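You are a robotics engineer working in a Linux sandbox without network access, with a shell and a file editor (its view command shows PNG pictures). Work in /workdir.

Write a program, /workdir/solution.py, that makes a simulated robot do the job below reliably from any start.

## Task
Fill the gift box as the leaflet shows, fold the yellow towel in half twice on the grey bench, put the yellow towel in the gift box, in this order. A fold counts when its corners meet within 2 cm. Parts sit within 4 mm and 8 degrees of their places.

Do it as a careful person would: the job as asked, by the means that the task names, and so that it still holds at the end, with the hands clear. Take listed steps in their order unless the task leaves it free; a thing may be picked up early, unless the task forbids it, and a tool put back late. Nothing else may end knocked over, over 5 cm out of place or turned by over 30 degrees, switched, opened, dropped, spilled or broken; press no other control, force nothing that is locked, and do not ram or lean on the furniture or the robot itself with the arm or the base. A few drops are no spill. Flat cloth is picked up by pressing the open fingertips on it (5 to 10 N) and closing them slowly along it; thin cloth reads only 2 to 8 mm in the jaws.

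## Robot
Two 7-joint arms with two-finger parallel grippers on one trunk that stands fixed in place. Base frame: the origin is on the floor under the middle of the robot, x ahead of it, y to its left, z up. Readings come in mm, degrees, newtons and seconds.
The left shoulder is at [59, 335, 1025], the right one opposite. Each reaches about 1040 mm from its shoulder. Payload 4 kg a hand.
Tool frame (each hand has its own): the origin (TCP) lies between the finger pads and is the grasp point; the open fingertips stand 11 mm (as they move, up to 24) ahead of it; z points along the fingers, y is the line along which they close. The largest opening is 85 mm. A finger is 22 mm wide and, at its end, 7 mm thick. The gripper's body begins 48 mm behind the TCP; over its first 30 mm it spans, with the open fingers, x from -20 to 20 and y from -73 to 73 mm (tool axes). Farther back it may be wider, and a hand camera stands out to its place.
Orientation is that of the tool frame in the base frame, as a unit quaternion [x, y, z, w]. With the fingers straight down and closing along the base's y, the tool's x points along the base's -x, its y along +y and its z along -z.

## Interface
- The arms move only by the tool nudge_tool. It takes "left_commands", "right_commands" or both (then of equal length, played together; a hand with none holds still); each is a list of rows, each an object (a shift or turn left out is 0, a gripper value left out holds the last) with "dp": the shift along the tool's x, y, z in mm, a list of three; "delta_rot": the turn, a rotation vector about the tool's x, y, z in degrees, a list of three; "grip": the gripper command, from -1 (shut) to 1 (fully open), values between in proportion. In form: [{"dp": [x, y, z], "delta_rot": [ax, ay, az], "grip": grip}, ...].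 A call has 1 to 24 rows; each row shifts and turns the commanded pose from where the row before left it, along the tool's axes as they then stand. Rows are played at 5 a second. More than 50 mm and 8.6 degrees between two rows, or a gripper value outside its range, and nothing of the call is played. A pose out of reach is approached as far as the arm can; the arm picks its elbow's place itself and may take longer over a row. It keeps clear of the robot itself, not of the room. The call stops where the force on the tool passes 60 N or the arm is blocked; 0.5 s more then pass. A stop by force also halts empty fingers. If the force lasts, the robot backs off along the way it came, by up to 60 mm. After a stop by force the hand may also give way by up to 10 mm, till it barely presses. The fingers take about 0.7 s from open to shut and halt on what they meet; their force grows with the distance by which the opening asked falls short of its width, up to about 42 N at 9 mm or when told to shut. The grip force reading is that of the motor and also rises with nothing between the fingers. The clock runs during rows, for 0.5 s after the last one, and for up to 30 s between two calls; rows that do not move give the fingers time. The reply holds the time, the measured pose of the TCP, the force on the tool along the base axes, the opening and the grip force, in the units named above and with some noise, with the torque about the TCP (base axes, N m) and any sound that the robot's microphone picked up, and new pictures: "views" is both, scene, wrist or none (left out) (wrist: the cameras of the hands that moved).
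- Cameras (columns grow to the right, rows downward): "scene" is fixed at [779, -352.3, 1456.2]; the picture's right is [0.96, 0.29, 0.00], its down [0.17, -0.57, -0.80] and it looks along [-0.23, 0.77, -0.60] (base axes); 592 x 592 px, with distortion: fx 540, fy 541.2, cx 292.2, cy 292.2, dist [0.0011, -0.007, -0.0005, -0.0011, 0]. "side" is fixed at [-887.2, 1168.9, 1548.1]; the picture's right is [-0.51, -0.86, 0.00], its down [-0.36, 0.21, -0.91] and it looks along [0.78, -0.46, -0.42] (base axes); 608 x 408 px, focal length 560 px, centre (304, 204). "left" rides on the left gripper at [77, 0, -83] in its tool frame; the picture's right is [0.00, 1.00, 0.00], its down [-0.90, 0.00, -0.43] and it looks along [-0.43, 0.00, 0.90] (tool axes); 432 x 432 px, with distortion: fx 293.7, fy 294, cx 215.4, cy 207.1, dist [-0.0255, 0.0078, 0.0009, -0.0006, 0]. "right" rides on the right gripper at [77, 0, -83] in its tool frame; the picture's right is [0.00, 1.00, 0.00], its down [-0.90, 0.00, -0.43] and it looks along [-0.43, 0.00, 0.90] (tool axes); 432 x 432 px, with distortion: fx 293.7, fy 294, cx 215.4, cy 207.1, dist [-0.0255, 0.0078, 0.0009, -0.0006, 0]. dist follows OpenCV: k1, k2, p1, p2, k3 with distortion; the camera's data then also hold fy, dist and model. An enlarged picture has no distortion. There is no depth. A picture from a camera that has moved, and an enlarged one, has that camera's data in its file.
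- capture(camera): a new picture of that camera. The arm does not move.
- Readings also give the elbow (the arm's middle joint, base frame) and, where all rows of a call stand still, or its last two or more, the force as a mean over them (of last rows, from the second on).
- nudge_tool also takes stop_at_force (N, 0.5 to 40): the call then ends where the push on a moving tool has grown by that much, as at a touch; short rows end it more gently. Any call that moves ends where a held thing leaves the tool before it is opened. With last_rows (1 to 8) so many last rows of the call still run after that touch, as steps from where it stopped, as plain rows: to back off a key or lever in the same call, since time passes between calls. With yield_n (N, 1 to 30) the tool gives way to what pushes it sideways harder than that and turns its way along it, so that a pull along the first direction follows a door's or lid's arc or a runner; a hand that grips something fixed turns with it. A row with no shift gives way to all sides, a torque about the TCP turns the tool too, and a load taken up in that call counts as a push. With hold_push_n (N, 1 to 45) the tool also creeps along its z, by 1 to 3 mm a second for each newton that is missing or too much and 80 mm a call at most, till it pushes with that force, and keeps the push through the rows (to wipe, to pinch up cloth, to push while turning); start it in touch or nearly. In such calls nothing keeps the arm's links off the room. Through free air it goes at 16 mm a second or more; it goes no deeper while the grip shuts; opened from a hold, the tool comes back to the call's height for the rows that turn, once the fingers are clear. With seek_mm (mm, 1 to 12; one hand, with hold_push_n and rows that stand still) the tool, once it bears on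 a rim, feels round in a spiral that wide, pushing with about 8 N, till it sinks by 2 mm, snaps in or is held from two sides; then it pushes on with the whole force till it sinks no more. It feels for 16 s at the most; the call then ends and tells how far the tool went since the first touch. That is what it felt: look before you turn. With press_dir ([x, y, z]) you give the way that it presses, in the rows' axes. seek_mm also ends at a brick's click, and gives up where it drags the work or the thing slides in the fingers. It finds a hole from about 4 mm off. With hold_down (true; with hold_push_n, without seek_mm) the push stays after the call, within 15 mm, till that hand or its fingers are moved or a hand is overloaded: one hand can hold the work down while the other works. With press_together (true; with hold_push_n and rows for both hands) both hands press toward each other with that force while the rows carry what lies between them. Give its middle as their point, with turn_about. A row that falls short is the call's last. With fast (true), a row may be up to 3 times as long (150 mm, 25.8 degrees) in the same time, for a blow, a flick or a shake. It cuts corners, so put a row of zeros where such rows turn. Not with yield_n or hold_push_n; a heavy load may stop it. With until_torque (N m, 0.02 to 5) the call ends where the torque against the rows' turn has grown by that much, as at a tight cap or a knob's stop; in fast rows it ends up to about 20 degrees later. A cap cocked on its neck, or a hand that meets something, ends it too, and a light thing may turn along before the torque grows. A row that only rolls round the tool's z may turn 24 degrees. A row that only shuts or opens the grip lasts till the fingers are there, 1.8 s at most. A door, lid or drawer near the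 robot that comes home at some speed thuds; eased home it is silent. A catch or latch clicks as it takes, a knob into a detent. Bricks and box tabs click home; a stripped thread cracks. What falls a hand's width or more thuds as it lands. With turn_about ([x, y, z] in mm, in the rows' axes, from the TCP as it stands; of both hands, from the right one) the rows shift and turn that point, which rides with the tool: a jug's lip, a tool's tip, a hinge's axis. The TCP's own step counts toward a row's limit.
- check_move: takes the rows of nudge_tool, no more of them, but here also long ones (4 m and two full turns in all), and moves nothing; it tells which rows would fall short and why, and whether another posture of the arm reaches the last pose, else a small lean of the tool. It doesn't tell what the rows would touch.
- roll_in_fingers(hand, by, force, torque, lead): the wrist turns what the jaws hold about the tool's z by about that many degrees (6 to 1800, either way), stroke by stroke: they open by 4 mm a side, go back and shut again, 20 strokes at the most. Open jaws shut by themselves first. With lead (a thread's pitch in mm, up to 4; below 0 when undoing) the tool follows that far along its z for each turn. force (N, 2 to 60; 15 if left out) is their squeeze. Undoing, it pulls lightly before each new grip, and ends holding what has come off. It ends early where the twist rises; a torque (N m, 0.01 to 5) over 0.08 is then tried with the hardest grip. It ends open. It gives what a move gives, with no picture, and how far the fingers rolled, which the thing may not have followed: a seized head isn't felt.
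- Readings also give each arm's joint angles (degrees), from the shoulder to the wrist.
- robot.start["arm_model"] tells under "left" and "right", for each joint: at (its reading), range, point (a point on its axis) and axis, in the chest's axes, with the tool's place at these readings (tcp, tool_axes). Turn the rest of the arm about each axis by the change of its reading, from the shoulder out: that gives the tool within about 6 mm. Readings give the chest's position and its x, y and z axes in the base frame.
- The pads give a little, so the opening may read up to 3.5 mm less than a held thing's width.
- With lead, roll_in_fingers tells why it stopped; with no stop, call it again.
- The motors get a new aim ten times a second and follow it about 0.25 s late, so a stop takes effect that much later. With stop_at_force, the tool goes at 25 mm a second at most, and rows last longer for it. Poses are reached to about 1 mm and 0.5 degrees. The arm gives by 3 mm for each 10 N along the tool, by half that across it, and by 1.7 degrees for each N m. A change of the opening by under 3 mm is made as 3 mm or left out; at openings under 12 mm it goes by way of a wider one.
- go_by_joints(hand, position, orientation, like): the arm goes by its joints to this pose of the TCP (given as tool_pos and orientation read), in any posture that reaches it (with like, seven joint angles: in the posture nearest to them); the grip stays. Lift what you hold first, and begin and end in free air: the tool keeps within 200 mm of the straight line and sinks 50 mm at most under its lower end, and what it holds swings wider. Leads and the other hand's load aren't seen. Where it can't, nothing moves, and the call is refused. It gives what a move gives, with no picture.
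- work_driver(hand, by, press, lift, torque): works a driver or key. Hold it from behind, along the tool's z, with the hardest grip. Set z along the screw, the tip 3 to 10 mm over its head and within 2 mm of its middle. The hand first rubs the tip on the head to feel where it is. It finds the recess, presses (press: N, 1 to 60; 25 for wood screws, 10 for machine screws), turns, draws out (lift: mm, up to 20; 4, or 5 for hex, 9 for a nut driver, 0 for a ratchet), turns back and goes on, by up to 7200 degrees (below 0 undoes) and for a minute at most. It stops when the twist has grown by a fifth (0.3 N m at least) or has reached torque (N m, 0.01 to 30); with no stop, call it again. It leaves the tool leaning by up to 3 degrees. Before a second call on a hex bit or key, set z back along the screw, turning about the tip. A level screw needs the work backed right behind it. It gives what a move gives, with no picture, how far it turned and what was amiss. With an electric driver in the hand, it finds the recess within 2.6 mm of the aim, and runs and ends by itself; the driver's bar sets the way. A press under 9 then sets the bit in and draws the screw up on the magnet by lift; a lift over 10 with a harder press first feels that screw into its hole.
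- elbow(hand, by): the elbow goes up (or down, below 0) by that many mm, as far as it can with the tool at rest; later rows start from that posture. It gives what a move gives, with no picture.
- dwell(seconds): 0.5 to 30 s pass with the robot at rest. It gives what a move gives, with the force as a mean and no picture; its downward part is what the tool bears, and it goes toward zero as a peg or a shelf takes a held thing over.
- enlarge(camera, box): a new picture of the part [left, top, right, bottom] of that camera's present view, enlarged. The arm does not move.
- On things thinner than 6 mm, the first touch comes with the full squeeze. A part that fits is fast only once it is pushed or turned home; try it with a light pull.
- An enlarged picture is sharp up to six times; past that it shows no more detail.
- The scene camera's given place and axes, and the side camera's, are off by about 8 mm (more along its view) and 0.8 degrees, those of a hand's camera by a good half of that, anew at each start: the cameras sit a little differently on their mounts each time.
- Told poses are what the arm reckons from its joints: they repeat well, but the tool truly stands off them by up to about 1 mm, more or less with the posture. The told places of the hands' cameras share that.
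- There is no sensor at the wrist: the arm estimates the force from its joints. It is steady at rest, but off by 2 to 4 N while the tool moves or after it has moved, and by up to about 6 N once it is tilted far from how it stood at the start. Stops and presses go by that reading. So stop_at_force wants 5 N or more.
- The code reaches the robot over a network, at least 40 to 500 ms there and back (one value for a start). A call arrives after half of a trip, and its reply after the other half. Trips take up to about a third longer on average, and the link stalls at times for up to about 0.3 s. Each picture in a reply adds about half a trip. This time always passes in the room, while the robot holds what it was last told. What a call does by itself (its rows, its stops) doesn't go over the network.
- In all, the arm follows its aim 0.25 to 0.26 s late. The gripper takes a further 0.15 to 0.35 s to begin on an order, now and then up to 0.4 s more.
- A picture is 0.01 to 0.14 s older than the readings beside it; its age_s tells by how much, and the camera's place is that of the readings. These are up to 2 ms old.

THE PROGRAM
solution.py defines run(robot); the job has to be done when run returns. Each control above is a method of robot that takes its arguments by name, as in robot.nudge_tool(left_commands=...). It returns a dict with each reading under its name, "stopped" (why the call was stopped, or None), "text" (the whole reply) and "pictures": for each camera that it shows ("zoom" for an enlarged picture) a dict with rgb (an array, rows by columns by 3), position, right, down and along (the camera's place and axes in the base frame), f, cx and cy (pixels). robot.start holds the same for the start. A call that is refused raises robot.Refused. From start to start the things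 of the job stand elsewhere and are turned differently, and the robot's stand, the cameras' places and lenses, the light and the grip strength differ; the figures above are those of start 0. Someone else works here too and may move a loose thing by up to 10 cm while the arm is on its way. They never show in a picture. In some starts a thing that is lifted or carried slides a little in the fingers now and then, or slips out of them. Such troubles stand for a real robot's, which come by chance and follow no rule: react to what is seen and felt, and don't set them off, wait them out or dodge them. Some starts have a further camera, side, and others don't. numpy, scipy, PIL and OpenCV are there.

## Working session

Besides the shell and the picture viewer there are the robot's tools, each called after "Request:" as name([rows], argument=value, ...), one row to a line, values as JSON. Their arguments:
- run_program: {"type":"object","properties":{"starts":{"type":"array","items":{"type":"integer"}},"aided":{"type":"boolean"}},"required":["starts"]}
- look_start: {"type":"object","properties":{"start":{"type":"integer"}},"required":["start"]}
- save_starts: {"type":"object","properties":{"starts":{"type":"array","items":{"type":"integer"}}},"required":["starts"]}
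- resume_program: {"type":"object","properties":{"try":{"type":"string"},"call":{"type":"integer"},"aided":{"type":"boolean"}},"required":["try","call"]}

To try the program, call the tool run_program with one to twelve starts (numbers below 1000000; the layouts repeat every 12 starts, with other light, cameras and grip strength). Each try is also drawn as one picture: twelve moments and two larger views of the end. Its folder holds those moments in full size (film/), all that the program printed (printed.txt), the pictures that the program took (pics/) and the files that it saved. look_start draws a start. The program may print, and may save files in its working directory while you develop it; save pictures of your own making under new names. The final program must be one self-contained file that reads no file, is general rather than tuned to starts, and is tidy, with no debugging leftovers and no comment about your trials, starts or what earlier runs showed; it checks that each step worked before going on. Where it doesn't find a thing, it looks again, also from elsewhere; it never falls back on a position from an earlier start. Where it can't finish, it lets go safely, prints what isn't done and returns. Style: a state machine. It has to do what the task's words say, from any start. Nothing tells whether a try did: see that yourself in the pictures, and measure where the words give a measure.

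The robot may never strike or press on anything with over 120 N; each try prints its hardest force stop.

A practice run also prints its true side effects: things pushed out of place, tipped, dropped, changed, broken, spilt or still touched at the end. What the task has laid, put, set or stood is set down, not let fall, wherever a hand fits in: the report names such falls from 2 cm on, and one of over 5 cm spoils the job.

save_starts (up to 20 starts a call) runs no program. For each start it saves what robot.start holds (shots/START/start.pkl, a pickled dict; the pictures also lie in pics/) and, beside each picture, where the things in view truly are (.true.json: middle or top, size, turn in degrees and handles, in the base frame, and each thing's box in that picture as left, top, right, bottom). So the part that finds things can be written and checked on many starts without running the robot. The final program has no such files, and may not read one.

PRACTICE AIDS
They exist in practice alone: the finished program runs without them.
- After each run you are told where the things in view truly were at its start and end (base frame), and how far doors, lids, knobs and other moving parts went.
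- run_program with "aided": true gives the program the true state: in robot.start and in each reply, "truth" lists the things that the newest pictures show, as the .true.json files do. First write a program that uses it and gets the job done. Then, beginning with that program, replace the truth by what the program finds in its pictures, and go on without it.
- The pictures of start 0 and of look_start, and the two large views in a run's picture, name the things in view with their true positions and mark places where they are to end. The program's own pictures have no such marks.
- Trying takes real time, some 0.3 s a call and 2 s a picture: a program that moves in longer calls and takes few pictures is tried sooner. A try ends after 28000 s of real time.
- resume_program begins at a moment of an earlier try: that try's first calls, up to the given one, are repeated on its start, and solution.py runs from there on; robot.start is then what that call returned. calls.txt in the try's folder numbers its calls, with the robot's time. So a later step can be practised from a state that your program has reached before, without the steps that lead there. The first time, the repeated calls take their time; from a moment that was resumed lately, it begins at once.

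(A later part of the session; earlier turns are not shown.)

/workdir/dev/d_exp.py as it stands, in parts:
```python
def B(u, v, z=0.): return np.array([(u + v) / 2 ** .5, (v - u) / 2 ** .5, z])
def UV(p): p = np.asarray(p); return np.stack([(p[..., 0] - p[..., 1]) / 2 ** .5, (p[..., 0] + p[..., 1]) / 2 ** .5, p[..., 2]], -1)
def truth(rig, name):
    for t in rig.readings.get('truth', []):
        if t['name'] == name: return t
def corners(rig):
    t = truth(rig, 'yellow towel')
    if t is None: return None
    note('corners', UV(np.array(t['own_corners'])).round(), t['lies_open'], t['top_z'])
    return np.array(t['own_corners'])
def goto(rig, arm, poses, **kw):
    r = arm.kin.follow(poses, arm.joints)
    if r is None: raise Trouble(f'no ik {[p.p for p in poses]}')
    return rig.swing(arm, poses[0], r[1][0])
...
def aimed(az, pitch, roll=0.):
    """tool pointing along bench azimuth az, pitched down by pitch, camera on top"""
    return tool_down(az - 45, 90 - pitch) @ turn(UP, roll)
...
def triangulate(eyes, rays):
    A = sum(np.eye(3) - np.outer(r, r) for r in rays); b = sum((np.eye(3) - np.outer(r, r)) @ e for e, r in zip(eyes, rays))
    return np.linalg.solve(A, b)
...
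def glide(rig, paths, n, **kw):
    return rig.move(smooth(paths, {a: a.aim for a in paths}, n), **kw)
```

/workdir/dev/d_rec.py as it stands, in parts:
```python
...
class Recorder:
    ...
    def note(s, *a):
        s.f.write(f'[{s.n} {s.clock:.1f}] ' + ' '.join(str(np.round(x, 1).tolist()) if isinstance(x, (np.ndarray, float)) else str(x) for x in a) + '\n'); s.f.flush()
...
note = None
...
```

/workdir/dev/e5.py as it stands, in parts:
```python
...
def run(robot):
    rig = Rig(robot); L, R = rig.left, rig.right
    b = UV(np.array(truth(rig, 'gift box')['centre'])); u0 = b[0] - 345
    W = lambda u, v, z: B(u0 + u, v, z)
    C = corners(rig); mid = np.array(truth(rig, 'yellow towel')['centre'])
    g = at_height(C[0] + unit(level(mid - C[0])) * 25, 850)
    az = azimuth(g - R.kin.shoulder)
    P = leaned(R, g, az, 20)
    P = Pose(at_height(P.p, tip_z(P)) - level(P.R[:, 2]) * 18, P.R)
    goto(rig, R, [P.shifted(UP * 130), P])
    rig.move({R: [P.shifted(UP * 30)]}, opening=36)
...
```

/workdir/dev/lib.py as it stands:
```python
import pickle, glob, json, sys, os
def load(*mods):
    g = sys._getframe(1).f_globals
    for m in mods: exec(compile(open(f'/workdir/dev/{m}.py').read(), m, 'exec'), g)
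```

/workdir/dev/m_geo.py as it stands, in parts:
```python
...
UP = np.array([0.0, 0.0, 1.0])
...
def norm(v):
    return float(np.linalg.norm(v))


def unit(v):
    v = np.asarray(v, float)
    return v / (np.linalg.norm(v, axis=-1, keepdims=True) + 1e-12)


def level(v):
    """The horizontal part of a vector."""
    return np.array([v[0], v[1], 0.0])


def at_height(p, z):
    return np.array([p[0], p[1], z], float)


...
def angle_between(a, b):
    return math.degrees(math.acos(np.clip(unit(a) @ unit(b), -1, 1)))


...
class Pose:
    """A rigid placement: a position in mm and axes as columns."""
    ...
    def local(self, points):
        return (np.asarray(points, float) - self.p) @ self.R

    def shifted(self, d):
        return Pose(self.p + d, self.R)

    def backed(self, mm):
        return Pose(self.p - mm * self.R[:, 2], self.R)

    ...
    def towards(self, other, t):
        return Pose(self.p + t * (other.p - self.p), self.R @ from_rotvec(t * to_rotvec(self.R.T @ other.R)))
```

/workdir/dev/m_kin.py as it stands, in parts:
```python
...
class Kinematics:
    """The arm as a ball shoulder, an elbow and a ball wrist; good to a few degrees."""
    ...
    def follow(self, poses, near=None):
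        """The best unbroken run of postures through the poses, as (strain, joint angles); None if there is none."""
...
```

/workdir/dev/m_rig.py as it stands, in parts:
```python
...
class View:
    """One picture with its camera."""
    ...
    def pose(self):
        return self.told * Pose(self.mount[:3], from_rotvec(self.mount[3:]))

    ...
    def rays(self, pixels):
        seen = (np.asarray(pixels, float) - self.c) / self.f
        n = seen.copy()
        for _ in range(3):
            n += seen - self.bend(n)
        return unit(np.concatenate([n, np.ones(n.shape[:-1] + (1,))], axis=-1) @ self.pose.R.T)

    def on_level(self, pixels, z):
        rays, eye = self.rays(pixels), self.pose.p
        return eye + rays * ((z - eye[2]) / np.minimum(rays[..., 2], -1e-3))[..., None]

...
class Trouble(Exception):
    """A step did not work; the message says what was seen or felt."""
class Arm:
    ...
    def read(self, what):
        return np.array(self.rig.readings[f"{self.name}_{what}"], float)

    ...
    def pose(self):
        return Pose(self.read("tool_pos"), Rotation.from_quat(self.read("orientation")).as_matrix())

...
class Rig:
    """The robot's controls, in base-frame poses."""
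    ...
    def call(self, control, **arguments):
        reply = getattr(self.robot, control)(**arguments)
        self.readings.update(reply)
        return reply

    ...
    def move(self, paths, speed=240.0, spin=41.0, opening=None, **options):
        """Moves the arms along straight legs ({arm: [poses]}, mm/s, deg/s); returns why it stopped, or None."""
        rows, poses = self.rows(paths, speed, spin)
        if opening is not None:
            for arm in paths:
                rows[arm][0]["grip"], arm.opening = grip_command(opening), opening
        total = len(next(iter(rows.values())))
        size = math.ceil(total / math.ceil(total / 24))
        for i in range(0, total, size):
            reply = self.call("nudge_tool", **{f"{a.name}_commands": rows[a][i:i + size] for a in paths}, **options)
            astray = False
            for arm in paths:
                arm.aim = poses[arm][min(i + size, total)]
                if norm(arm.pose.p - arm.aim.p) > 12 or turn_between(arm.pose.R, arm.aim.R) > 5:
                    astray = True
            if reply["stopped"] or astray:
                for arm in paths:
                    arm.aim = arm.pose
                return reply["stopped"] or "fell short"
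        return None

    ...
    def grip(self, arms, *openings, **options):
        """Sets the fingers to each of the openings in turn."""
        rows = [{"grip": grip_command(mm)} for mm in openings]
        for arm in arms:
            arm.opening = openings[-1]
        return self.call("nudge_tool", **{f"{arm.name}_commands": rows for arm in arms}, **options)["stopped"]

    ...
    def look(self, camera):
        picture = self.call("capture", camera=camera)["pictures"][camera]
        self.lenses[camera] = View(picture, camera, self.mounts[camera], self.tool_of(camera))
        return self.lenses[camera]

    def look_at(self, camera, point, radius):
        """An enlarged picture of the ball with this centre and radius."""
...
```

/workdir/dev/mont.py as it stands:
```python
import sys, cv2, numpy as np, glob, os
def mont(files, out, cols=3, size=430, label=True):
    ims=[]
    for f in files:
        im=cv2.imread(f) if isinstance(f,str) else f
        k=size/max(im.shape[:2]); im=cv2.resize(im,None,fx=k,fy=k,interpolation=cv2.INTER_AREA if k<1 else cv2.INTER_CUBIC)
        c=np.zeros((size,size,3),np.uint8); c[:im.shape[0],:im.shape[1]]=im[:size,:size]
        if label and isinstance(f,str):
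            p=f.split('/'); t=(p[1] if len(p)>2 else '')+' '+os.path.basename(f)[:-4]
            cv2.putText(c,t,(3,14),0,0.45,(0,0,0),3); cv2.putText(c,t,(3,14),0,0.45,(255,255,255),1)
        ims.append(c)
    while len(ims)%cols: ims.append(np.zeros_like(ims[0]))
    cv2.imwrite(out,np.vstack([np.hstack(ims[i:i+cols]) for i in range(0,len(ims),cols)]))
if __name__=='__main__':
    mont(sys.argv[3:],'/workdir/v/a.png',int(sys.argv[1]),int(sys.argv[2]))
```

```bash
cd /workdir; grep -v '!' runs/007_start3/log.txt | sed -n 1,40p | sed 's/\.0\b//g; s/, /,/g' | cut -c1-230; python3 dev/mont.py 4 380 runs/007_start3/pics/0{11,13,18,20}_left.png runs/007_start0/pics/*_left.png
```

```text
[0 0] corners [[42,618,743],[57,725,743],[8,839,743],[-32,586,743]] 0.3 808
[1 7.6]   . go_by  r[478.1,416.7,899.8] w85.3 F[0,1.1,-0.6] J[61,62,0,41,-1,42,1]   (8s)
[2 9.3]   . nudge  r[478.1,416.4,799.9] w35.6 F[0.5,-0.6,1.2] J[61,68,0,46,0,31,0]   (5s)
[3 10.6]   . nudge {'hold_push_n': 5,'press_dir': [-0.5735764363499719,4.251259168705961e-18,0.8191520442885231]} r[478.3,416.5,795.8] w35.6 F[-1.7,0.5,1.3] J[61,68,0,46,0,30,0]   (4s)
[4 15.1]   . nudge {'hold_push_n': 5,'press_dir': [-0.5735764363499719,4.251259168705961e-18,0.8191520442885231]} r[478.5,417.6,778.9] w3.9 F[-1.8,0.7,2.9] J[61,70,0,46,0,29,0]   (15s)
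[4 15.1] w 3.9
[5 20.4]   . nudge  r[514,394.5,1256.8] w3.9 F[-3.5,-0.7,-1.4] J[55,39,-4,44,-1,32,4]   (20s)
[5 20.4] corners [[109,636,1157],[69,682,854],[49,695,826],[101,634,1106]] 0.1 1256
[6 33.1]   . go_by  l[384.2,576.9,930.1] w85.3 F[1.6,-0.3,-4.5] J[-76,58,1,100,121,-98,-19]   (36s)
[6 33.1] corners [[112,639,1157],[66,669,854],[45,680,826],[104,636,1107]] 0.1 1256
[7 33.1]   . captu {'camera': 'left'}    (2s)
[8 34.5]   . nudge  l[321.2,513.1,930.8] w85.3 F[0.8,-1,-4.5] J[-82,55,3,115,128,-94,-7]   (4s)
[8 34.5] corners [[112,638,1158],[68,668,854],[45,680,827],[105,635,1107]] 0.1 1257
[9 34.5]   . captu {'camera': 'left'}    (2s)
[9 34.5] tip [36.5,686.8,861.1]
[9 34.5] length 404.5
[10 36.4]   . nudge  l[450.9,520.3,887.6] w70.5 F[1.9,0,-5] J[-71,66,-5,103,114,-90,-12]   (5s)
[11 36.4]   . captu {'camera': 'left'}    (2s)
[12 38.5]   . nudge  l[513.7,457.7,887.1] w70.5 F[1.8,1.1,-5.1] J[-63,66,-10,108,105,-83,-8]   (6s)
[13 38.5]   . captu {'camera': 'left'}    (2s)
[13 38.5] corners [[112,639,1158],[64,667,855],[42,677,827],[104,636,1107]] 0.1 1256
[14 41.1]   . nudge  l[514.2,457.3,887] w2.9 F[1.4,0.6,-4.7] J[-63,66,-10,108,105,-83,-8]   (8s)
[15 41.1]   . captu {'camera': 'left'}    (2s)
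[15 41.1] w 2.9
[16 45]   . nudge  l[462.9,530.4,1074.9] w2.3 F[0.9,1.4,-3.6] J[-49,9,5,107,131,-62,-84] r[534.7,285.5,1102.5] w3.9 F[0.5,-0.9,1.3] J[31,35,-27,87,-4,-5,20]   (14s)
[17 48.5]   . nudge  l[524,436.9,1237] w2.3 F[0.9,1.6,-1.6] J[-10,27,9,35,175,-117,-170] r[473.5,347.4,997.8] w3.9 F[0.7,1.5,-1.8] J[41,48,-27,95,-8,-36,26]   (15s)
[18 48.5]   . enlar {'camera': 'scene','box': [147,39,429,321]}    (2s)
[18 48.5] corners [[83,600,893],[65,701,972],[19,637,1222],[45,703,965]] 0.1 1255
[19 50.5]   . nudge  r[473.8,347.2,997.5] w85.3 F[-0.4,1.3,-0.4] J[41,49,-27,95,-8,-36,26]   (6s)
[20 52.3]   . nudge  r[374.9,163.3,1058.6] w85.3 F[-1.9,2.8,-2.3] J[32,39,-30,138,4,-81,18]   (7s)
[21 53.5]   . dwell {'seconds': 0.5}    (3s)
[21 53.5] corners [[45,696,803],[45,708,970],[25,633,1223],[33,686,931]] 0.1 1254
[22 54.6]   . dwell {'seconds': 0.5}    (3s)
[22 54.6] corners [[44,692,803],[45,705,970],[25,633,1223],[37,664,931]] 0.1 1254
[23 55.8]   . dwell {'seconds': 0.5}    (3s)
[23 55.8] corners [[39,687,803],[43,704,970],[25,633,1223],[36,653,931]] 0.1 1254
[24 57]   . dwell {'seconds': 0.5}    (4s)
[24 57] corners [[44,696,803],[44,707,970],[25,633,1223],[33,687,931]] 0.1 1254
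[25 57]   . captu {'camera': 'right'}    (2s)
[25 57] corners [[45,695,803],[43,708,970],[25,633,1223],[34,690,931]] 0.1 1254
```

View /workdir/v/a.png

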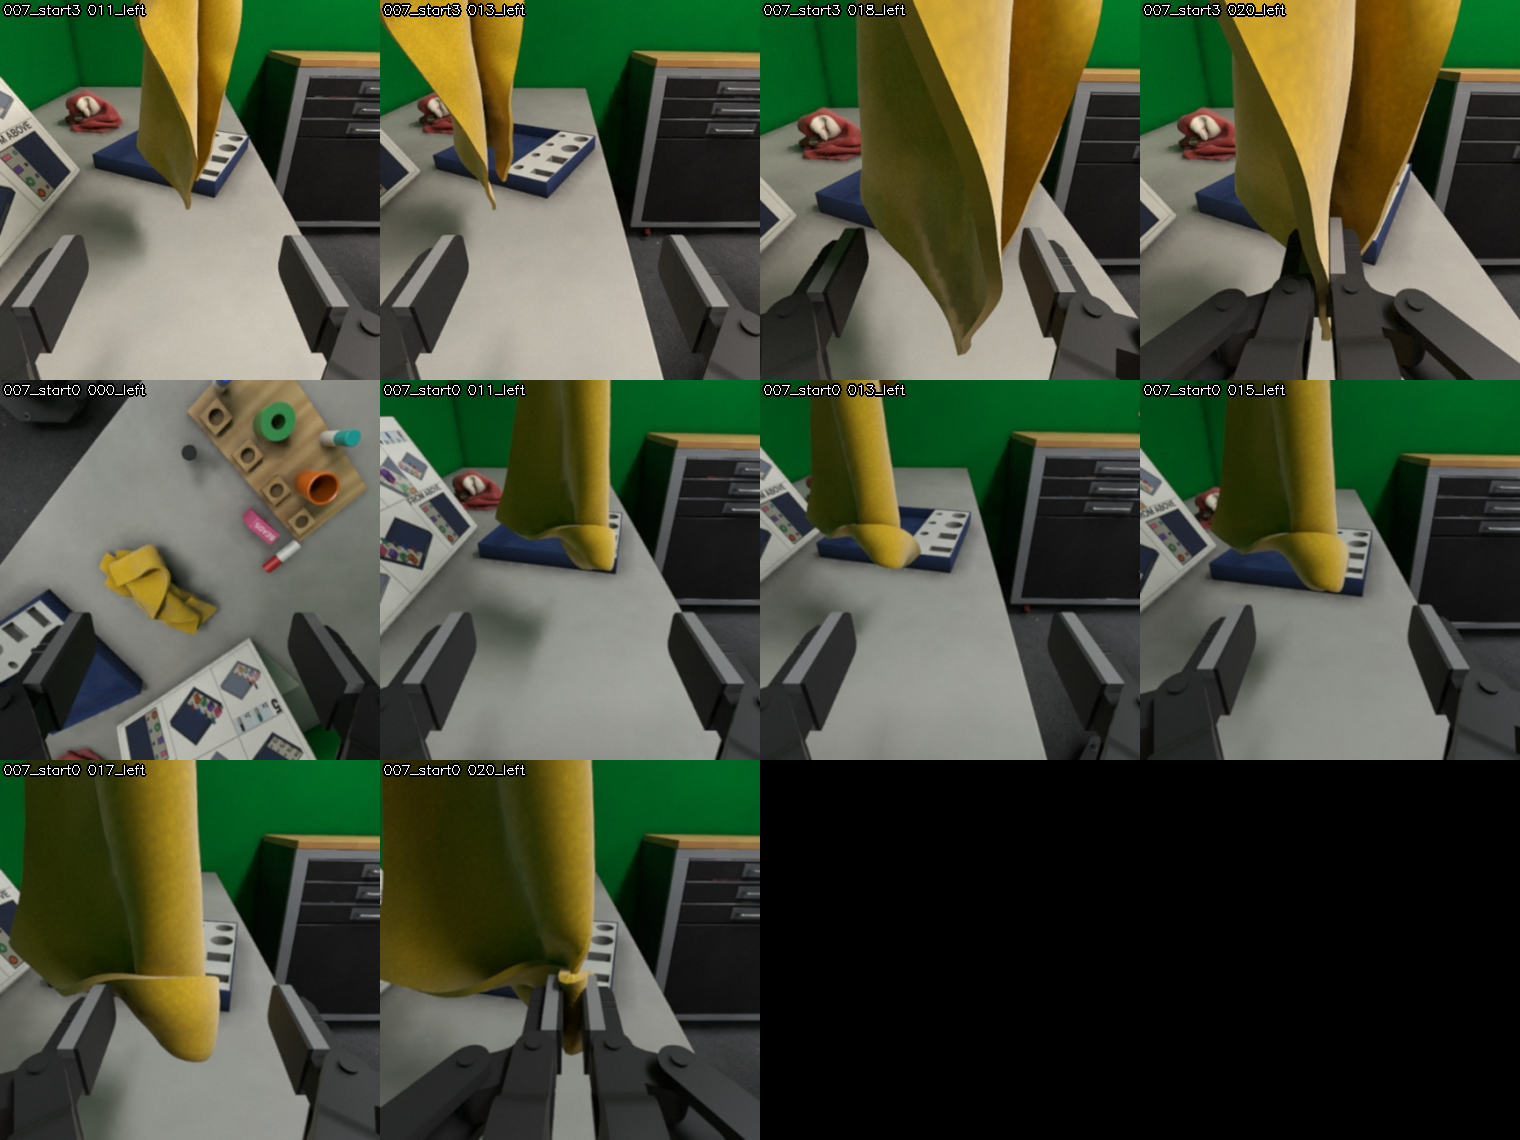

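```bash
cd /workdir; cat >> dev/lib.py <<'E'
def pic(path):
    import cv2, numpy as np
    d = json.load(open(path[:-4] + '.json')); d['rgb'] = cv2.imread(path)[..., ::-1].copy(); return d
E
cat runs/007_start3/pics/011_left.json; echo; cat runs/007_start3/pics/024_zoom.json; echo; cat > dev/t_m.py <<'E'
from lib import *
from mont import mont
load('m_geo','m_kin','m_rig','d_exp')
im=cv2.imread('/workdir/runs/007_start3/pics/011_left.png')[...,::-1]
for y in range(170,245,6): print(y,[tuple(int(c) for c in im[y,x]) for x in range(200,222,3)])
E
cd dev; python3 t_m.py
```

```text
{"position": [331.0, 632.0, 1014.6], "right": [-0.7048, -0.7094, 0.0048], "down": [-0.364, 0.3559, -0.8607], "along": [0.6089, -0.6084, -0.5091], "f": 293.7, "cx": 215.4, "cy": 207.1, "fy": 294.0, "dist": [-0.0255, 0.0078, 0.0009, -0.0006, 0], "model": "radial", "age_s": 0.099}
{"position": [922.0, -374.0, 1449.7], "right": [0.9013, 0.4332, 0.0], "down": [0.2575, -0.5357, -0.8042], "along": [-0.3483, 0.7248, -0.5944], "f": 1102.3, "cx": 304.3, "cy": 530.9, "age_s": 0.103}
170 [(80, 72, 26), (78, 70, 24), (78, 71, 24), (78, 70, 22), (74, 67, 23), (80, 70, 26), (96, 75, 18), (156, 132, 81)]
176 [(83, 75, 27), (80, 72, 28), (80, 73, 26), (80, 71, 25), (75, 69, 27), (84, 77, 38), (96, 79, 28), (95, 75, 22)]
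182 [(81, 73, 29), (79, 71, 26), (79, 71, 25), (77, 70, 25), (81, 74, 32), (81, 74, 35), (93, 82, 40), (103, 81, 21)]
188 [(81, 73, 30), (81, 73, 27), (83, 74, 31), (81, 74, 30), (84, 76, 35), (85, 78, 38), (92, 82, 40), (110, 88, 28)]
194 [(85, 77, 36), (83, 75, 33), (83, 76, 33), (82, 75, 33), (84, 76, 35), (83, 77, 35), (96, 83, 36), (114, 89, 28)]
200 [(88, 81, 43), (88, 80, 41), (89, 81, 41), (82, 75, 35), (87, 79, 37), (85, 76, 34), (115, 90, 34), (117, 88, 30)]
206 [(92, 80, 38), (102, 90, 52), (94, 85, 45), (87, 78, 36), (86, 78, 35), (95, 81, 33), (120, 94, 41), (49, 39, 27)]
212 [(84, 71, 23), (94, 80, 36), (96, 86, 49), (92, 82, 42), (88, 79, 36), (115, 91, 39), (83, 68, 41), (25, 29, 40)]
218 [(142, 135, 121), (96, 84, 49), (93, 82, 41), (101, 92, 55), (103, 88, 43), (118, 95, 47), (49, 43, 36), (22, 22, 25)]
224 [(153, 147, 136), (154, 148, 135), (114, 105, 78), (101, 89, 50), (115, 97, 54), (121, 97, 49), (142, 134, 120), (132, 126, 115)]
230 [(166, 160, 149), (162, 157, 145), (164, 158, 147), (123, 113, 87), (99, 84, 43), (118, 96, 46), (159, 150, 133), (156, 151, 139)]
236 [(168, 164, 149), (171, 166, 153), (172, 167, 154), (172, 166, 151), (107, 89, 51), (132, 115, 82), (174, 168, 155), (173, 166, 155)]
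242 [(172, 167, 155), (173, 166, 154), (171, 167, 154), (172, 167, 154), (174, 170, 156), (173, 167, 154), (172, 166, 153), (174, 169, 157)]
```

```bash
cd /workdir; cat > dev/m_out.py <<'E'


# ---------------------------------------------------------------- seeing the towel

def balanced(view):
    """The picture as floats, with the colour cast taken out."""
    if "balanced" not in view.cache:
        rgb = cv2.GaussianBlur(view.rgb, (0, 0), 0.7).astype(np.float32)
        total = rgb.sum(axis=2) + 20
        grey = rgb[((rgb.max(axis=2) - rgb.min(axis=2)) / total < 0.07) & (total > 200) & (rgb.max(axis=2) < 250)]
        if len(grey) > 500:
            cast = np.median(grey / grey.mean(axis=1, keepdims=True), axis=0)
            rgb /= cast
        view.cache["balanced"] = rgb
    return view.cache["balanced"]


def towel_mask(view):
    r, g, b = np.moveaxis(balanced(view), 2, 0)
    depth, hue = (g - b) / (g + 15), (g - b) / np.maximum(r - b, 1.0)
    sure = (depth > 0.5) & (hue > 0.55) & (hue < 1.4)
    likely = sure | ((depth > 0.2) & (hue > 0.68) & (hue < 1.4))
    labels, n = ndimage.label(cv2.morphologyEx(likely.astype(np.uint8), cv2.MORPH_OPEN, np.ones((3, 3))))
    votes = np.bincount(labels[sure & (labels > 0)], minlength=2)
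    if votes.max() < 60:
        raise Trouble("the towel is not in view")
    return ndimage.binary_fill_holes(labels == votes.argmax())


def contour(mask):
    return max(cv2.findContours(mask.astype(np.uint8), cv2.RETR_EXTERNAL, cv2.CHAIN_APPROX_NONE)[0], key=len)[:, 0].astype(float)


def resample(points, step):
    closed = np.vstack([points, points[:1]])
    s = np.concatenate([[0], np.cumsum(np.linalg.norm(np.diff(closed, axis=0), axis=1))])
    t = np.arange(0, s[-1], step)
    return np.column_stack([np.interp(t, s, closed[:, i]) for i in range(points.shape[1])])


def outline(view, z):
    points = view.on_level(ndimage.gaussian_filter1d(contour(towel_mask(view)), 1.2, axis=0, mode="wrap"), z)
    if cv2.contourArea(points[:, :2].astype(np.float32), oriented=True) < 0:
        points = points[::-1]
    return resample(points, 2.0)


class Tip:
    """A convex corner of an outline, with the two edges that leave it."""

    def __init__(self, ring, i):
        self.edges, self.runs, self.paths, middles, self.bend = [], [], [], [], 0.0
        for way in (1, -1):
            path = ring[(i + way * np.arange(min(170, len(ring) // 2))) % len(ring)]
            near = path[3:17]
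            d = np.linalg.svd(near - near.mean(axis=0))[2][0]
            d = d * np.sign(d @ (near[-1] - near[0]))
            self.bend = max(self.bend, np.abs((near - near.mean(axis=0)) @ np.cross(UP, d)).max())
            n = 17
            while n < len(path):
                chord = unit(path[n] - path[3])
                if np.abs((path[3:n] - path[3]) @ np.cross(UP, chord)).max() > 2.0 + 0.05 * n:
                    break
                n += 1
            self.edges.append(d), self.runs.append(2.0 * max(n - 3, 10)), self.paths.append(path), middles.append(near.mean(axis=0))
        self.angle = angle_between(*self.edges)
        t = np.linalg.lstsq(np.column_stack([self.edges[0], -self.edges[1]]), middles[1] - middles[0], rcond=None)[0]
        self.p = middles[0] + t[0] * self.edges[0]
        self.blunt = norm(self.p - ring[i])
        self.inward = unit(self.edges[0] + self.edges[1])
        self.flaw = abs(self.angle - 90) / 12 + max(0, self.blunt - 2.5) / 2 + max(0, self.bend - 0.8) / 1.0


def tips(ring):
    ahead, behind = unit(np.roll(ring, -8, axis=0) - ring), unit(ring - np.roll(ring, 8, axis=0))
    bend = np.degrees(np.arctan2(np.cross(behind, ahead)[:, 2], (behind * ahead).sum(axis=1)))
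    peaks = np.flatnonzero((bend == ndimage.maximum_filter1d(bend, 13, mode="wrap")) & (bend > 45))
    return [Tip(ring, i) for i in peaks]
E
cat > dev/t_m.py <<'E'
from lib import *
from mont import mont
import random
load('m_geo','m_kin','m_rig','d_exp','m_out')
fs=sys.argv[2:] or sorted(glob.glob('/workdir/runs/00[567]_*/pics/0[1-9]*.png'))
random.seed(int(sys.argv[1])); 
if len(sys.argv)<3: fs=random.sample(fs,20)
ims=[]
for f in fs:
    v=View(pic(f),'x'); im=v.rgb[...,::-1].copy()
    try:
        c=contour(towel_mask(v)).astype(np.int32); cv2.polylines(im,[c],True,(255,0,255),2)
    except Trouble: pass
    ims.append(im)
mont(ims,'/workdir/v/a.png',5,300)
E
cd dev; python3 t_m.py 1
```

```text
(no output)
```

View /workdir/v/a.png

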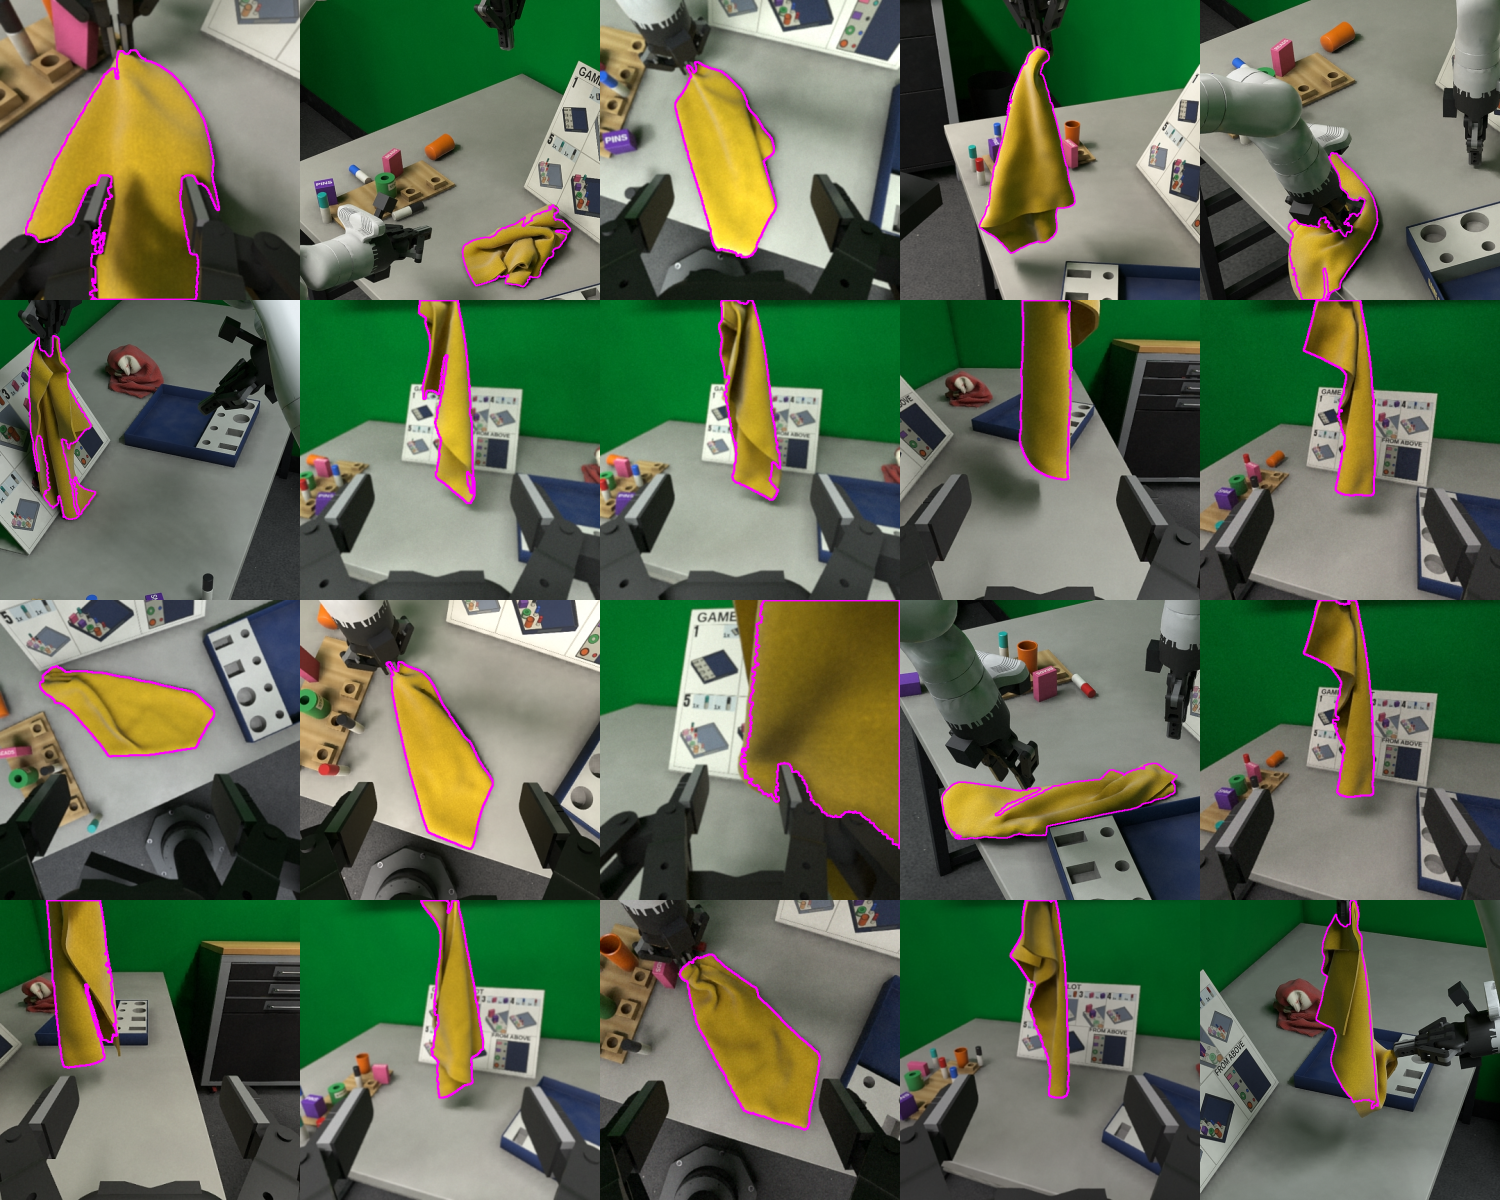

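```bash
cd /workdir; for s in 0 1 7 10 11; do echo == $s; grep -v '!\|  \. ' runs/007_start$s/log.txt | sed -n '2,3p;6,7p;9,11p;15p' | sed 's/\.0\b//g; s/, /,/g' | cut -c1-130; done; python3 dev/mont.py 5 300 $(for s in 0 1 7 10 11; do ls runs/007_start$s/pics/*_left.png | sed -n 2p; done) $(for s in 0 1 7 10 11; do ls runs/007_start$s/pics/*_zoom.png | sed -n 1p; done) $(for s in 0 1 7 10 11; do ls runs/007_start$s/pics/*_right.png | sed -n 3p; done)
```

```text
== 0
[4 15.8] w 6.4
[5 20.9] corners [[43,630,1060],[35,635,855],[72,782,897],[31,653,1273]] 0.2 1273
[9 34.7] tip [-34.6,647.9,881.5]
[9 34.7] length 386.9
[15 40.5] w 8.1
[18 47.6] corners [[13,707,860],[33,642,1132],[-11,741,1094],[45,585,1018]] 0.1 1235
[21 52.5] corners [[50,742,860],[33,640,1133],[-1,728,1087],[85,677,844]] 0.1 1235
[25 55.6] corners [[61,737,860],[33,639,1133],[0,728,1087],[78,668,844]] 0.1 1235
== 1
[4 14.8] w 5.2
[5 20.3] corners [[101,654,1064],[123,687,803],[165,730,891],[112,652,1276]] 0.1 1276
[9 34.4] tip [71.6,647.8,852.3]
[9 34.4] length 411.8
[15 44] w 5.2
[18 51.6] corners [[117,707,844],[46,641,1135],[38,689,1145],[129,585,1025]] 0.1 1248
[21 57.3] corners [[129,742,836],[43,646,1134],[48,659,1148],[168,694,835]] 0.1 1248
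[25 61.3] corners [[136,739,836],[43,646,1135],[46,661,1149],[164,684,835]] 0.1 1248
== 7
[4 16.1] w 2.4
[5 21.3] corners [[67,674,1033],[144,665,777],[169,687,873],[109,672,1276]] 0.1 1276
[9 47.6] tip [51.8,664.2,831.4]
[9 47.6] length 436.3
[15 57.6] w 6.5
[18 65] corners [[135,719,833],[92,598,1146],[69,677,1112],[124,603,1029]] 0.1 1245
[21 71.6] corners [[129,742,832],[65,608,1142],[94,682,1103],[158,706,827]] 0.1 1245
[25 75.5] corners [[131,742,832],[65,608,1142],[94,682,1103],[158,706,827]] 0.1 1245
== 10
[4 14.6] w 2.9
[5 20.2] corners [[93,642,1133],[110,709,825],[105,625,809],[141,655,1107]] 0.1 1245
[9 38.6] tip [46.7,703.6,838]
[9 38.6] length 430.9
[15 45.4] w 6.5
[18 52.9] corners [[107,647,880],[52,650,1186],[35,672,1048],[93,666,860]] 0.1 1248
[21 58.5] corners [[63,750,862],[54,648,1187],[55,651,1047],[151,660,808]] 0.1 1248
[25 62.2] corners [[78,759,862],[54,648,1187],[55,649,1047],[149,667,807]] 0.1 1248
== 11
[4 12.9] w 0
[5 18.4] corners [[141,702,746],[101,808,743],[13,886,743],[105,658,743]] 0.3 806
[9 32.4] tip [792.9,1239.9,-343.2]
[9 32.4] length 1846.5
[15 37.7] w 0
[18 44.5] corners [[141,702,746],[101,808,743],[13,886,743],[105,658,743]] 0.3 806
[21 49.6] corners [[141,702,746],[101,808,743],[13,886,743],[105,658,743]] 0.3 806
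[25 53.1] corners [[141,702,746],[101,808,743],[13,886,743],[105,658,743]] 0.3 806
```

View /workdir/v/a.png

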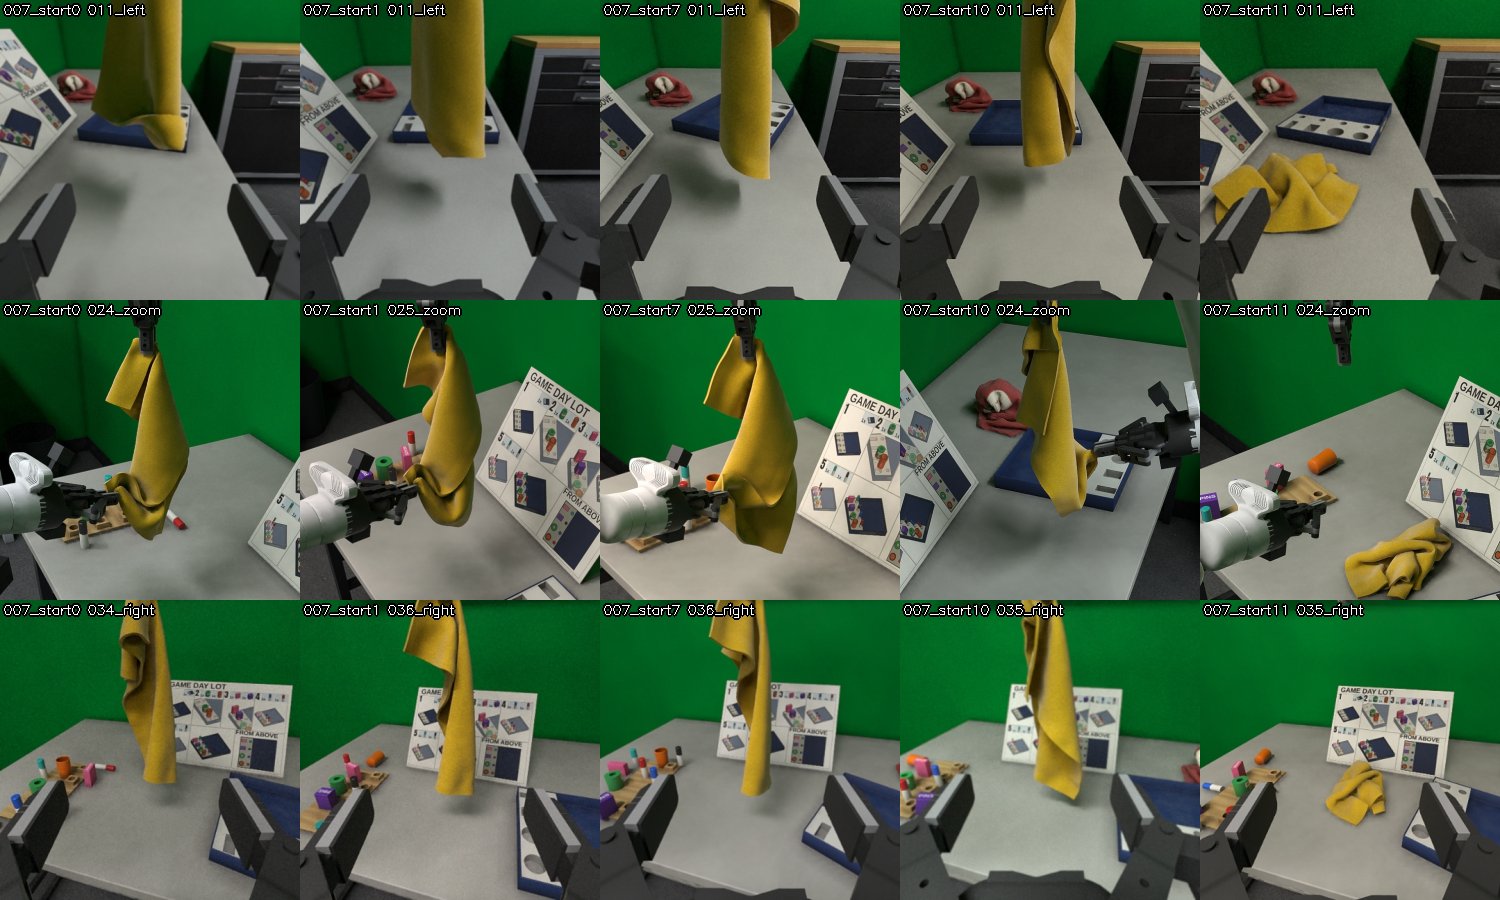

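```bash
cd /workdir; cat > dev/t_sz.py <<'E'
from lib import *
import numpy as np
for f in sorted(glob.glob('/workdir/runs/00[5-7]_*/log.pkl')):
    log=pickle.load(open(f,'rb')); D=[]; A=[]
    for n,kw,r in log:
        for t in r.get('truth',[]):
            if t['name']=='yellow towel':
                C=np.array(t['own_corners']); D.append([np.linalg.norm(C[a]-C[b]) for a,b in ((0,1),(2,3),(1,2),(3,0),(0,2),(1,3))]); A.append(t['lies_open'])
    print(f[14:26], np.max(D,0).round(), max(A))
E
python3 dev/t_sz.py; cat runs/004_start0/printed.txt | head -20 | cut -c1-200
```

```text
005_start0/l [267. 396. 149.  74. 401. 269.] 0.41
005_start1/l [387. 393. 191. 199. 416. 387.] 0.68
005_start10/ [191. 288. 267. 243. 400.  98.] 0.54
005_start11/ [167. 254. 255. 190. 390. 149.] 0.34
005_start3/l [208. 305. 245. 237. 388. 238.] 0.43
005_start9/l [282. 267. 221. 257. 345. 386.] 0.74
006_start0/l [381. 392. 159. 235. 440. 267.] 0.41
006_start1/l [413. 405. 118. 134. 417. 412.] 0.54
006_start10/ [332. 401. 277. 182. 431. 356.] 0.51
006_start11/ [166. 275. 236. 160. 395. 151.] 0.28
006_start3/l [198. 283. 272. 274. 430. 180.] 0.42
006_start7/l [358. 353. 118. 218. 413. 269.] 0.44
007_start0/l [297. 400. 158. 221. 311. 419.] 0.21
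007_start1/l [328. 398. 114. 219. 338. 475.] 0.21
007_start10/ [353. 303. 141. 151. 328. 401.] 0.24
007_start11/ [113. 246. 117.  58. 224. 151.] 0.27
007_start3/l [364. 313. 267. 146. 443. 367.] 0.3
007_start7/l [346. 411. 120. 260. 304. 501.] 0.25
T0 1798366138.3897798
{'name': 'yellow towel', 'centre': [533.0, 498.0, 769.0], 'corners': [[490.0, 398.0, 751.0], [619.0, 561.0, 750.0], [575.0, 604.0, 756.0], [445.0, 489.0, 768.0]], 'top_z': 819.0, 'own_corners': [[469.
move left clock 3.2 real 4.0 pos [566.7 588.4 902.6] err [-2.8 -1.7  2.6] w 42.3 F [0.5, 0.1, 2.5] J [4.7, 79.8, 111.4, 73.3, -85.3, 113.0, -175.6]
move left clock 4.6 real 3.6 pos [570.9 588.4 768.9] err [ 1.4 -1.7  3.9] w 43.1 F [0.2, -1.6, 10.4] J [6.9, 84.5, 93.9, 80.0, -86.0, 95.2, -174.7]
clock: 5.6
left_tool_pos: [571.1, 588.4, 769.2]
left_orientation: [-0.56, 0.829, -0.008, 0.001]
left_force: [-0.1, -1.1, 8.0]
left_mean force: [-0.07, -1.09, 8.32]
left_ft_torque: [-0.03, -0.07, -0.04]
left_width: 42.8
left_finger_force: 1.5
left_joint angles: [6.9, 84.5, 93.8, 80.1, -86.0, 95.2, -174.7]
left_elbow: [478.0, 292.0, 1059.0]
right_tool_pos: [374.5, 31.4, 1054.3]
right_orientation: [0.0, 1.0, 0.001, 0.0]
right_force: [0.8, -1.2, -1.3]
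right_mean force: [0.85, -1.07, -1.44]
right_ft_torque: [0.27, 0.26, 0.02]
right_width: 85.1
```

```bash
cd /workdir
python3 - <<'E'
s=open('/workdir/dev/m_out.py').read()
old=s[s.index('    likely = sure'):s.index('    labels, n = ndimage.label(cv2.morph')]
s=s.replace(old,'''    likely = sure | ((depth > 0.2) & (hue > 0.68) & (hue < 1.4))
    likely |= (depth > 0.17) & (hue > 0.55) & (hue < 1.4) & (ndimage.distance_transform_edt(~ndimage.binary_opening(likely)) < 6)
''')
open('/workdir/dev/m_out.py','w').write(s)
E
cat > dev/e6.py <<'E'

def lowest_ray(view, towards):
    r = view.rays(contour(towel_mask(view))); e = r[:, 2] / np.abs(r @ towards)
    k = e < e.min() + 0.004
    return unit(r[k].mean(0))
class T:
    def __init__(s, rig):
        s.rig, s.L, s.R = rig, rig.left, rig.right
        s.u0 = UV(np.array(truth(rig, 'gift box')['centre']))[0] - 345
        L, R = s.L, s.R
        s.low = {L: aimed(10, 10, 180), R: aimed(110, 5)}
        s.mid = {L: aimed(10, 80, 180), R: aimed(112, 30, -90)}
        s.high = {L: aimed(25, 35, 180), R: aimed(110, 12, -120)}
        s.hold = s.W(0, 640, 1325)
    def W(s, u, v, z): return B(s.u0 + u, v, z)
    def pinch(s, P, opening=36, push=6, arm=None):
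        rig = s.rig; arm = arm or s.L
        d = (P.R.T @ -UP).tolist()
        rig.move({arm: [P]}, opening=opening)
        rig.call('nudge_tool', **{arm.name + '_commands': [{}] * 3}, hold_push_n=push, press_dir=d)
        rig.grip([arm], 0, hold_push_n=push, press_dir=d); arm.aim = arm.pose
        note('pinch w', arm.width, UV(arm.pose.p))
    def heap(s):
        rig, L, R = s.rig, s.L, s.R
        t = truth(rig, 'yellow towel'); C = corners(rig)
        g = np.array(t['centre']); g = g + 0.5 * (min(np.array(t['corners']), key=lambda c: UV(c)[1]) - g)
        goto(rig, R, [Pose(s.W(110, 380, 950), s.low[R])])
        P = Pose(at_height(g, 800), aimed(10, 90, 180))
        goto(rig, L, [P.shifted(UP * 130), P, Pose(s.W(-50, 640, 1100), s.mid[L]), Pose(s.hold, s.high[L])])
        s.pinch(P.shifted(UP * 20), 36, 5)
        glide(rig, {L: [L.aim.shifted(UP * 150), Pose(s.hold, s.high[L])]}, 18)
    def take(s, H, K):
        rig = s.rig; Rk = s.low[K]; fwd = unit(level(Rk[:, 2])); side = np.cross(UP, fwd)
        axis = H.aim.p + level(H.aim.R[:, 2]) * 10
        def eye(z, y): return Pose(at_height(axis - fwd * 230 + side * y, z), Rk)
        z = 920; rig.move({K: [eye(z, -50)]}, opening=75); corners(rig)
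        for _ in range(3):
            v0 = rig.look(K.name)
            try: r0 = lowest_ray(v0, fwd); tip = v0.pose.p + r0 * ((axis - v0.pose.p) @ fwd) / (r0 @ fwd)
            except Trouble: tip = at_height(axis, v0.pose.p[2] + 180)
            dz = max(tip[2] - v0.pose.p[2] + (0 if K is s.L else 35), (885 if K is s.L else 835) - z)
            if abs(dz) < 30: break
            z += dz; rig.move({K: [eye(z, -50)]})
        rig.move({K: [eye(z, 50)]}); v1 = rig.look(K.name)
        tip = triangulate([v0.pose.p, v1.pose.p], [r0, lowest_ray(v1, fwd)])
        C = corners(rig); note('tip', UV(tip), 'err', UV(tip - C[np.argmin(C[:, 2])]))
        lift = max(0, (858 if K is s.L else 815) - tip[2])
        G = Pose(tip + UP * (17 + lift) - fwd * 4, Rk)
        rig.move({K: [G.backed(110)], H: [H.aim.shifted(UP * lift)]})
        rig.move({K: [G]}, speed=150); rig.look(K.name)
        rig.grip([K], 0); S = norm(K.pose.p - H.pose.p)
        C = corners(rig); note('TAKE', K.name, 'w', K.width, 'S', S, 'corner in tool', min(K.pose.local(C), key=norm))
        return S
    def ring(s, S, up, th, c):
        """poses with arm `up` above by angle th"""
        out = {}
        for a, sg in ((s.L, -1), (s.R, 1)):
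            t = th if a is up else -th
            p = c + (B(sg, 0) * math.cos(math.radians(t)) + UP * math.sin(math.radians(t))) * S / 2
            Rm = Pose(p, s.mid[a]).towards(Pose(p, (s.high if t > 0 else s.low)[a]), min(1, abs(t) / 68))
            out[a] = Rm
        return out
    def stretch(s, S, K):
        c = s.W(-50, 620, 1085)
        a = s.ring(S * .93, K, -45, (c + (s.L.aim.p + s.R.aim.p) / 2) / 2); b = s.ring(S * .97, K, 0, c)
        note('stretch', glide(s.rig, {x: [a[x], b[x]] for x in a}, 17))
        s.rig.look_at('scene', c - UP * 100, 300); corners(s.rig); note('F', s.L.force, s.R.force, s.L.width, s.R.width)
    def swap(s, S, K, H):
        rig = s.rig; S *= .9
        e = s.ring(S, K, 68, np.zeros(3)); c1 = s.hold - e[K].p
        a = s.ring(S, K, 34, (c1 + s.W(-50, 620, 1085)) / 2); b = s.ring(S, K, 68, c1)
        note('swap', glide(rig, {x: [a[x], b[x]] for x in a}, 16))
        rig.grip([H], 85); rig.move({H: [H.aim.backed(90)]})
    def run(s):
        rig, L, R = s.rig, s.L, s.R
        s.heap(); H, K = L, R
        for i in range(4):
            S = s.take(H, K)
            if K.width < 1.2: rig.grip([K], 80); rig.move({K: [K.aim.backed(100)]}); continue
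            s.stretch(S, K)
            if S > 430: break
            s.swap(S, K, H); H, K = K, H
        else: return
        def pair(v, z): return {L: Pose(s.W(-50 - S * .485, v, z), s.mid[L]), R: Pose(s.W(-50 + S * .485, v, z), s.mid[R])}
        way = [pair(550, 1010), pair(555, 985), pair(605, 965), pair(720, 850)]
        note('lay', rig.move({a: [w[a] for w in way] for a in (L, R)}, speed=150))
        rig.look_at('scene', s.W(-50, 640, 780), 300); corners(rig)
        rig.move({L: [Pose(L.aim.p + B(70, 0, -50), L.aim.R)]}); rig.grip([L], 50)
        rig.move({L: [L.aim.shifted(UP * 100), Pose(s.W(-110, 600, 1000), aimed(0, 90, 180))]}, opening=85); rig.look('left'); corners(rig)
def run(robot):
    T(Rig(robot)).run()
E
cat > dev/t_p.py <<'E'
from lib import *
load('m_geo','m_kin','m_rig','d_exp')
st=pickle.load(open('/workdir/shots/0/start.pkl','rb'))
K={h:Kinematics(st['arm_model'][h],np.array(st['chest position'])) for h in('left','right')}
def dense(ps):
    out=[ps[0]]
    for a,b in zip(ps,ps[1:]): out+=[a.towards(b,t) for t in (.25,.5,.75,1)]
    return out
def show(h,ps):
    r=K[h].follow(dense(ps))
    if r is None: print(h,'NONE',[K[h].follow([p]) is not None for p in ps]); return
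    print(h,round(r[0])); print(r[1][::4].round().astype(int))
E
cat > dev/t_p1.py <<'E'
exec(open('t_p.py').read())
for u0 in (-75,80):
    W=lambda u,v,z:B(u0+u,v,z)
    show('left',[Pose(W(0,700,780),aimed(10,90,180)),Pose(W(0,640,1325),aimed(25,35,180)),Pose(W(-280,620,1085),aimed(10,80,180)),Pose(W(-230,600,900),aimed(10,10,180)),Pose(W(0,640,880),aimed(10,10,180)),Pose(W(-280,620,1085),aimed(10,80,180)),Pose(W(-280,550,1000),aimed(10,80,180))])
    show('right',[Pose(W(80,420,835),aimed(110,5)),Pose(W(0,640,835),aimed(110,5)),Pose(W(180,620,1085),aimed(112,30,-90)),Pose(W(0,640,1325),aimed(110,12,-120)),Pose(W(180,720,850),aimed(112,30,-90))])
print(UV(aimed(112,0,-90)[:,0]))
E
cd dev; python3 t_p1.py
```

```text
left 36
[[ -30   39    0  107    0   34 -115]
 [ -69   -4    0   83  -55   95  -99]
 [ -78   12    0   86   -9   85  -66]
 [-102   59    0   96  -43   98  -17]
 [ -76   58    0  121  -69   80   -1]
 [ -78   12    0   86   -9   85  -66]
 [ -84    8    0  108   -9   69  -57]]
right 40
[[ 72  69   0 117  -7 -91  -1]
 [ 69  77   0  67  -6 -49   3]
 [ 38  43 -28  70  14  12  96]
 [ 69  44   0  35  11  24 109]
 [ 51  70   0  51  90 -14   8]]
left 43
[[ -12   45    0   94    0   42 -133]
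 [ -36   -7    0   86  -46   70 -120]
 [ -55    4    0   96  -10   80  -88]
 [ -89   55    0  119  -56   83   -5]
 [ -50   58    0  130  -96   81    8]
 [ -55    4    0   96  -10   80  -88]
 [ -58   -1    0  118  -11   64  -82]]
right 32
[[ 47  70   0 124  18 -98   4]
 [ 54  74   0  79  12 -58  -6]
 [ 44  41  14  69 105 -36  -9]
 [ 61  35  15  52 128 -22 -15]
 [ 38  71   0  50  96 -25   9]]
[-9.27183855e-01 -3.74606593e-01  1.57108913e-12]
```

```bash
cd /workdir; dev/mk m_out.py e6.py
```

```text
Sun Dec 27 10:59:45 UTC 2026
```

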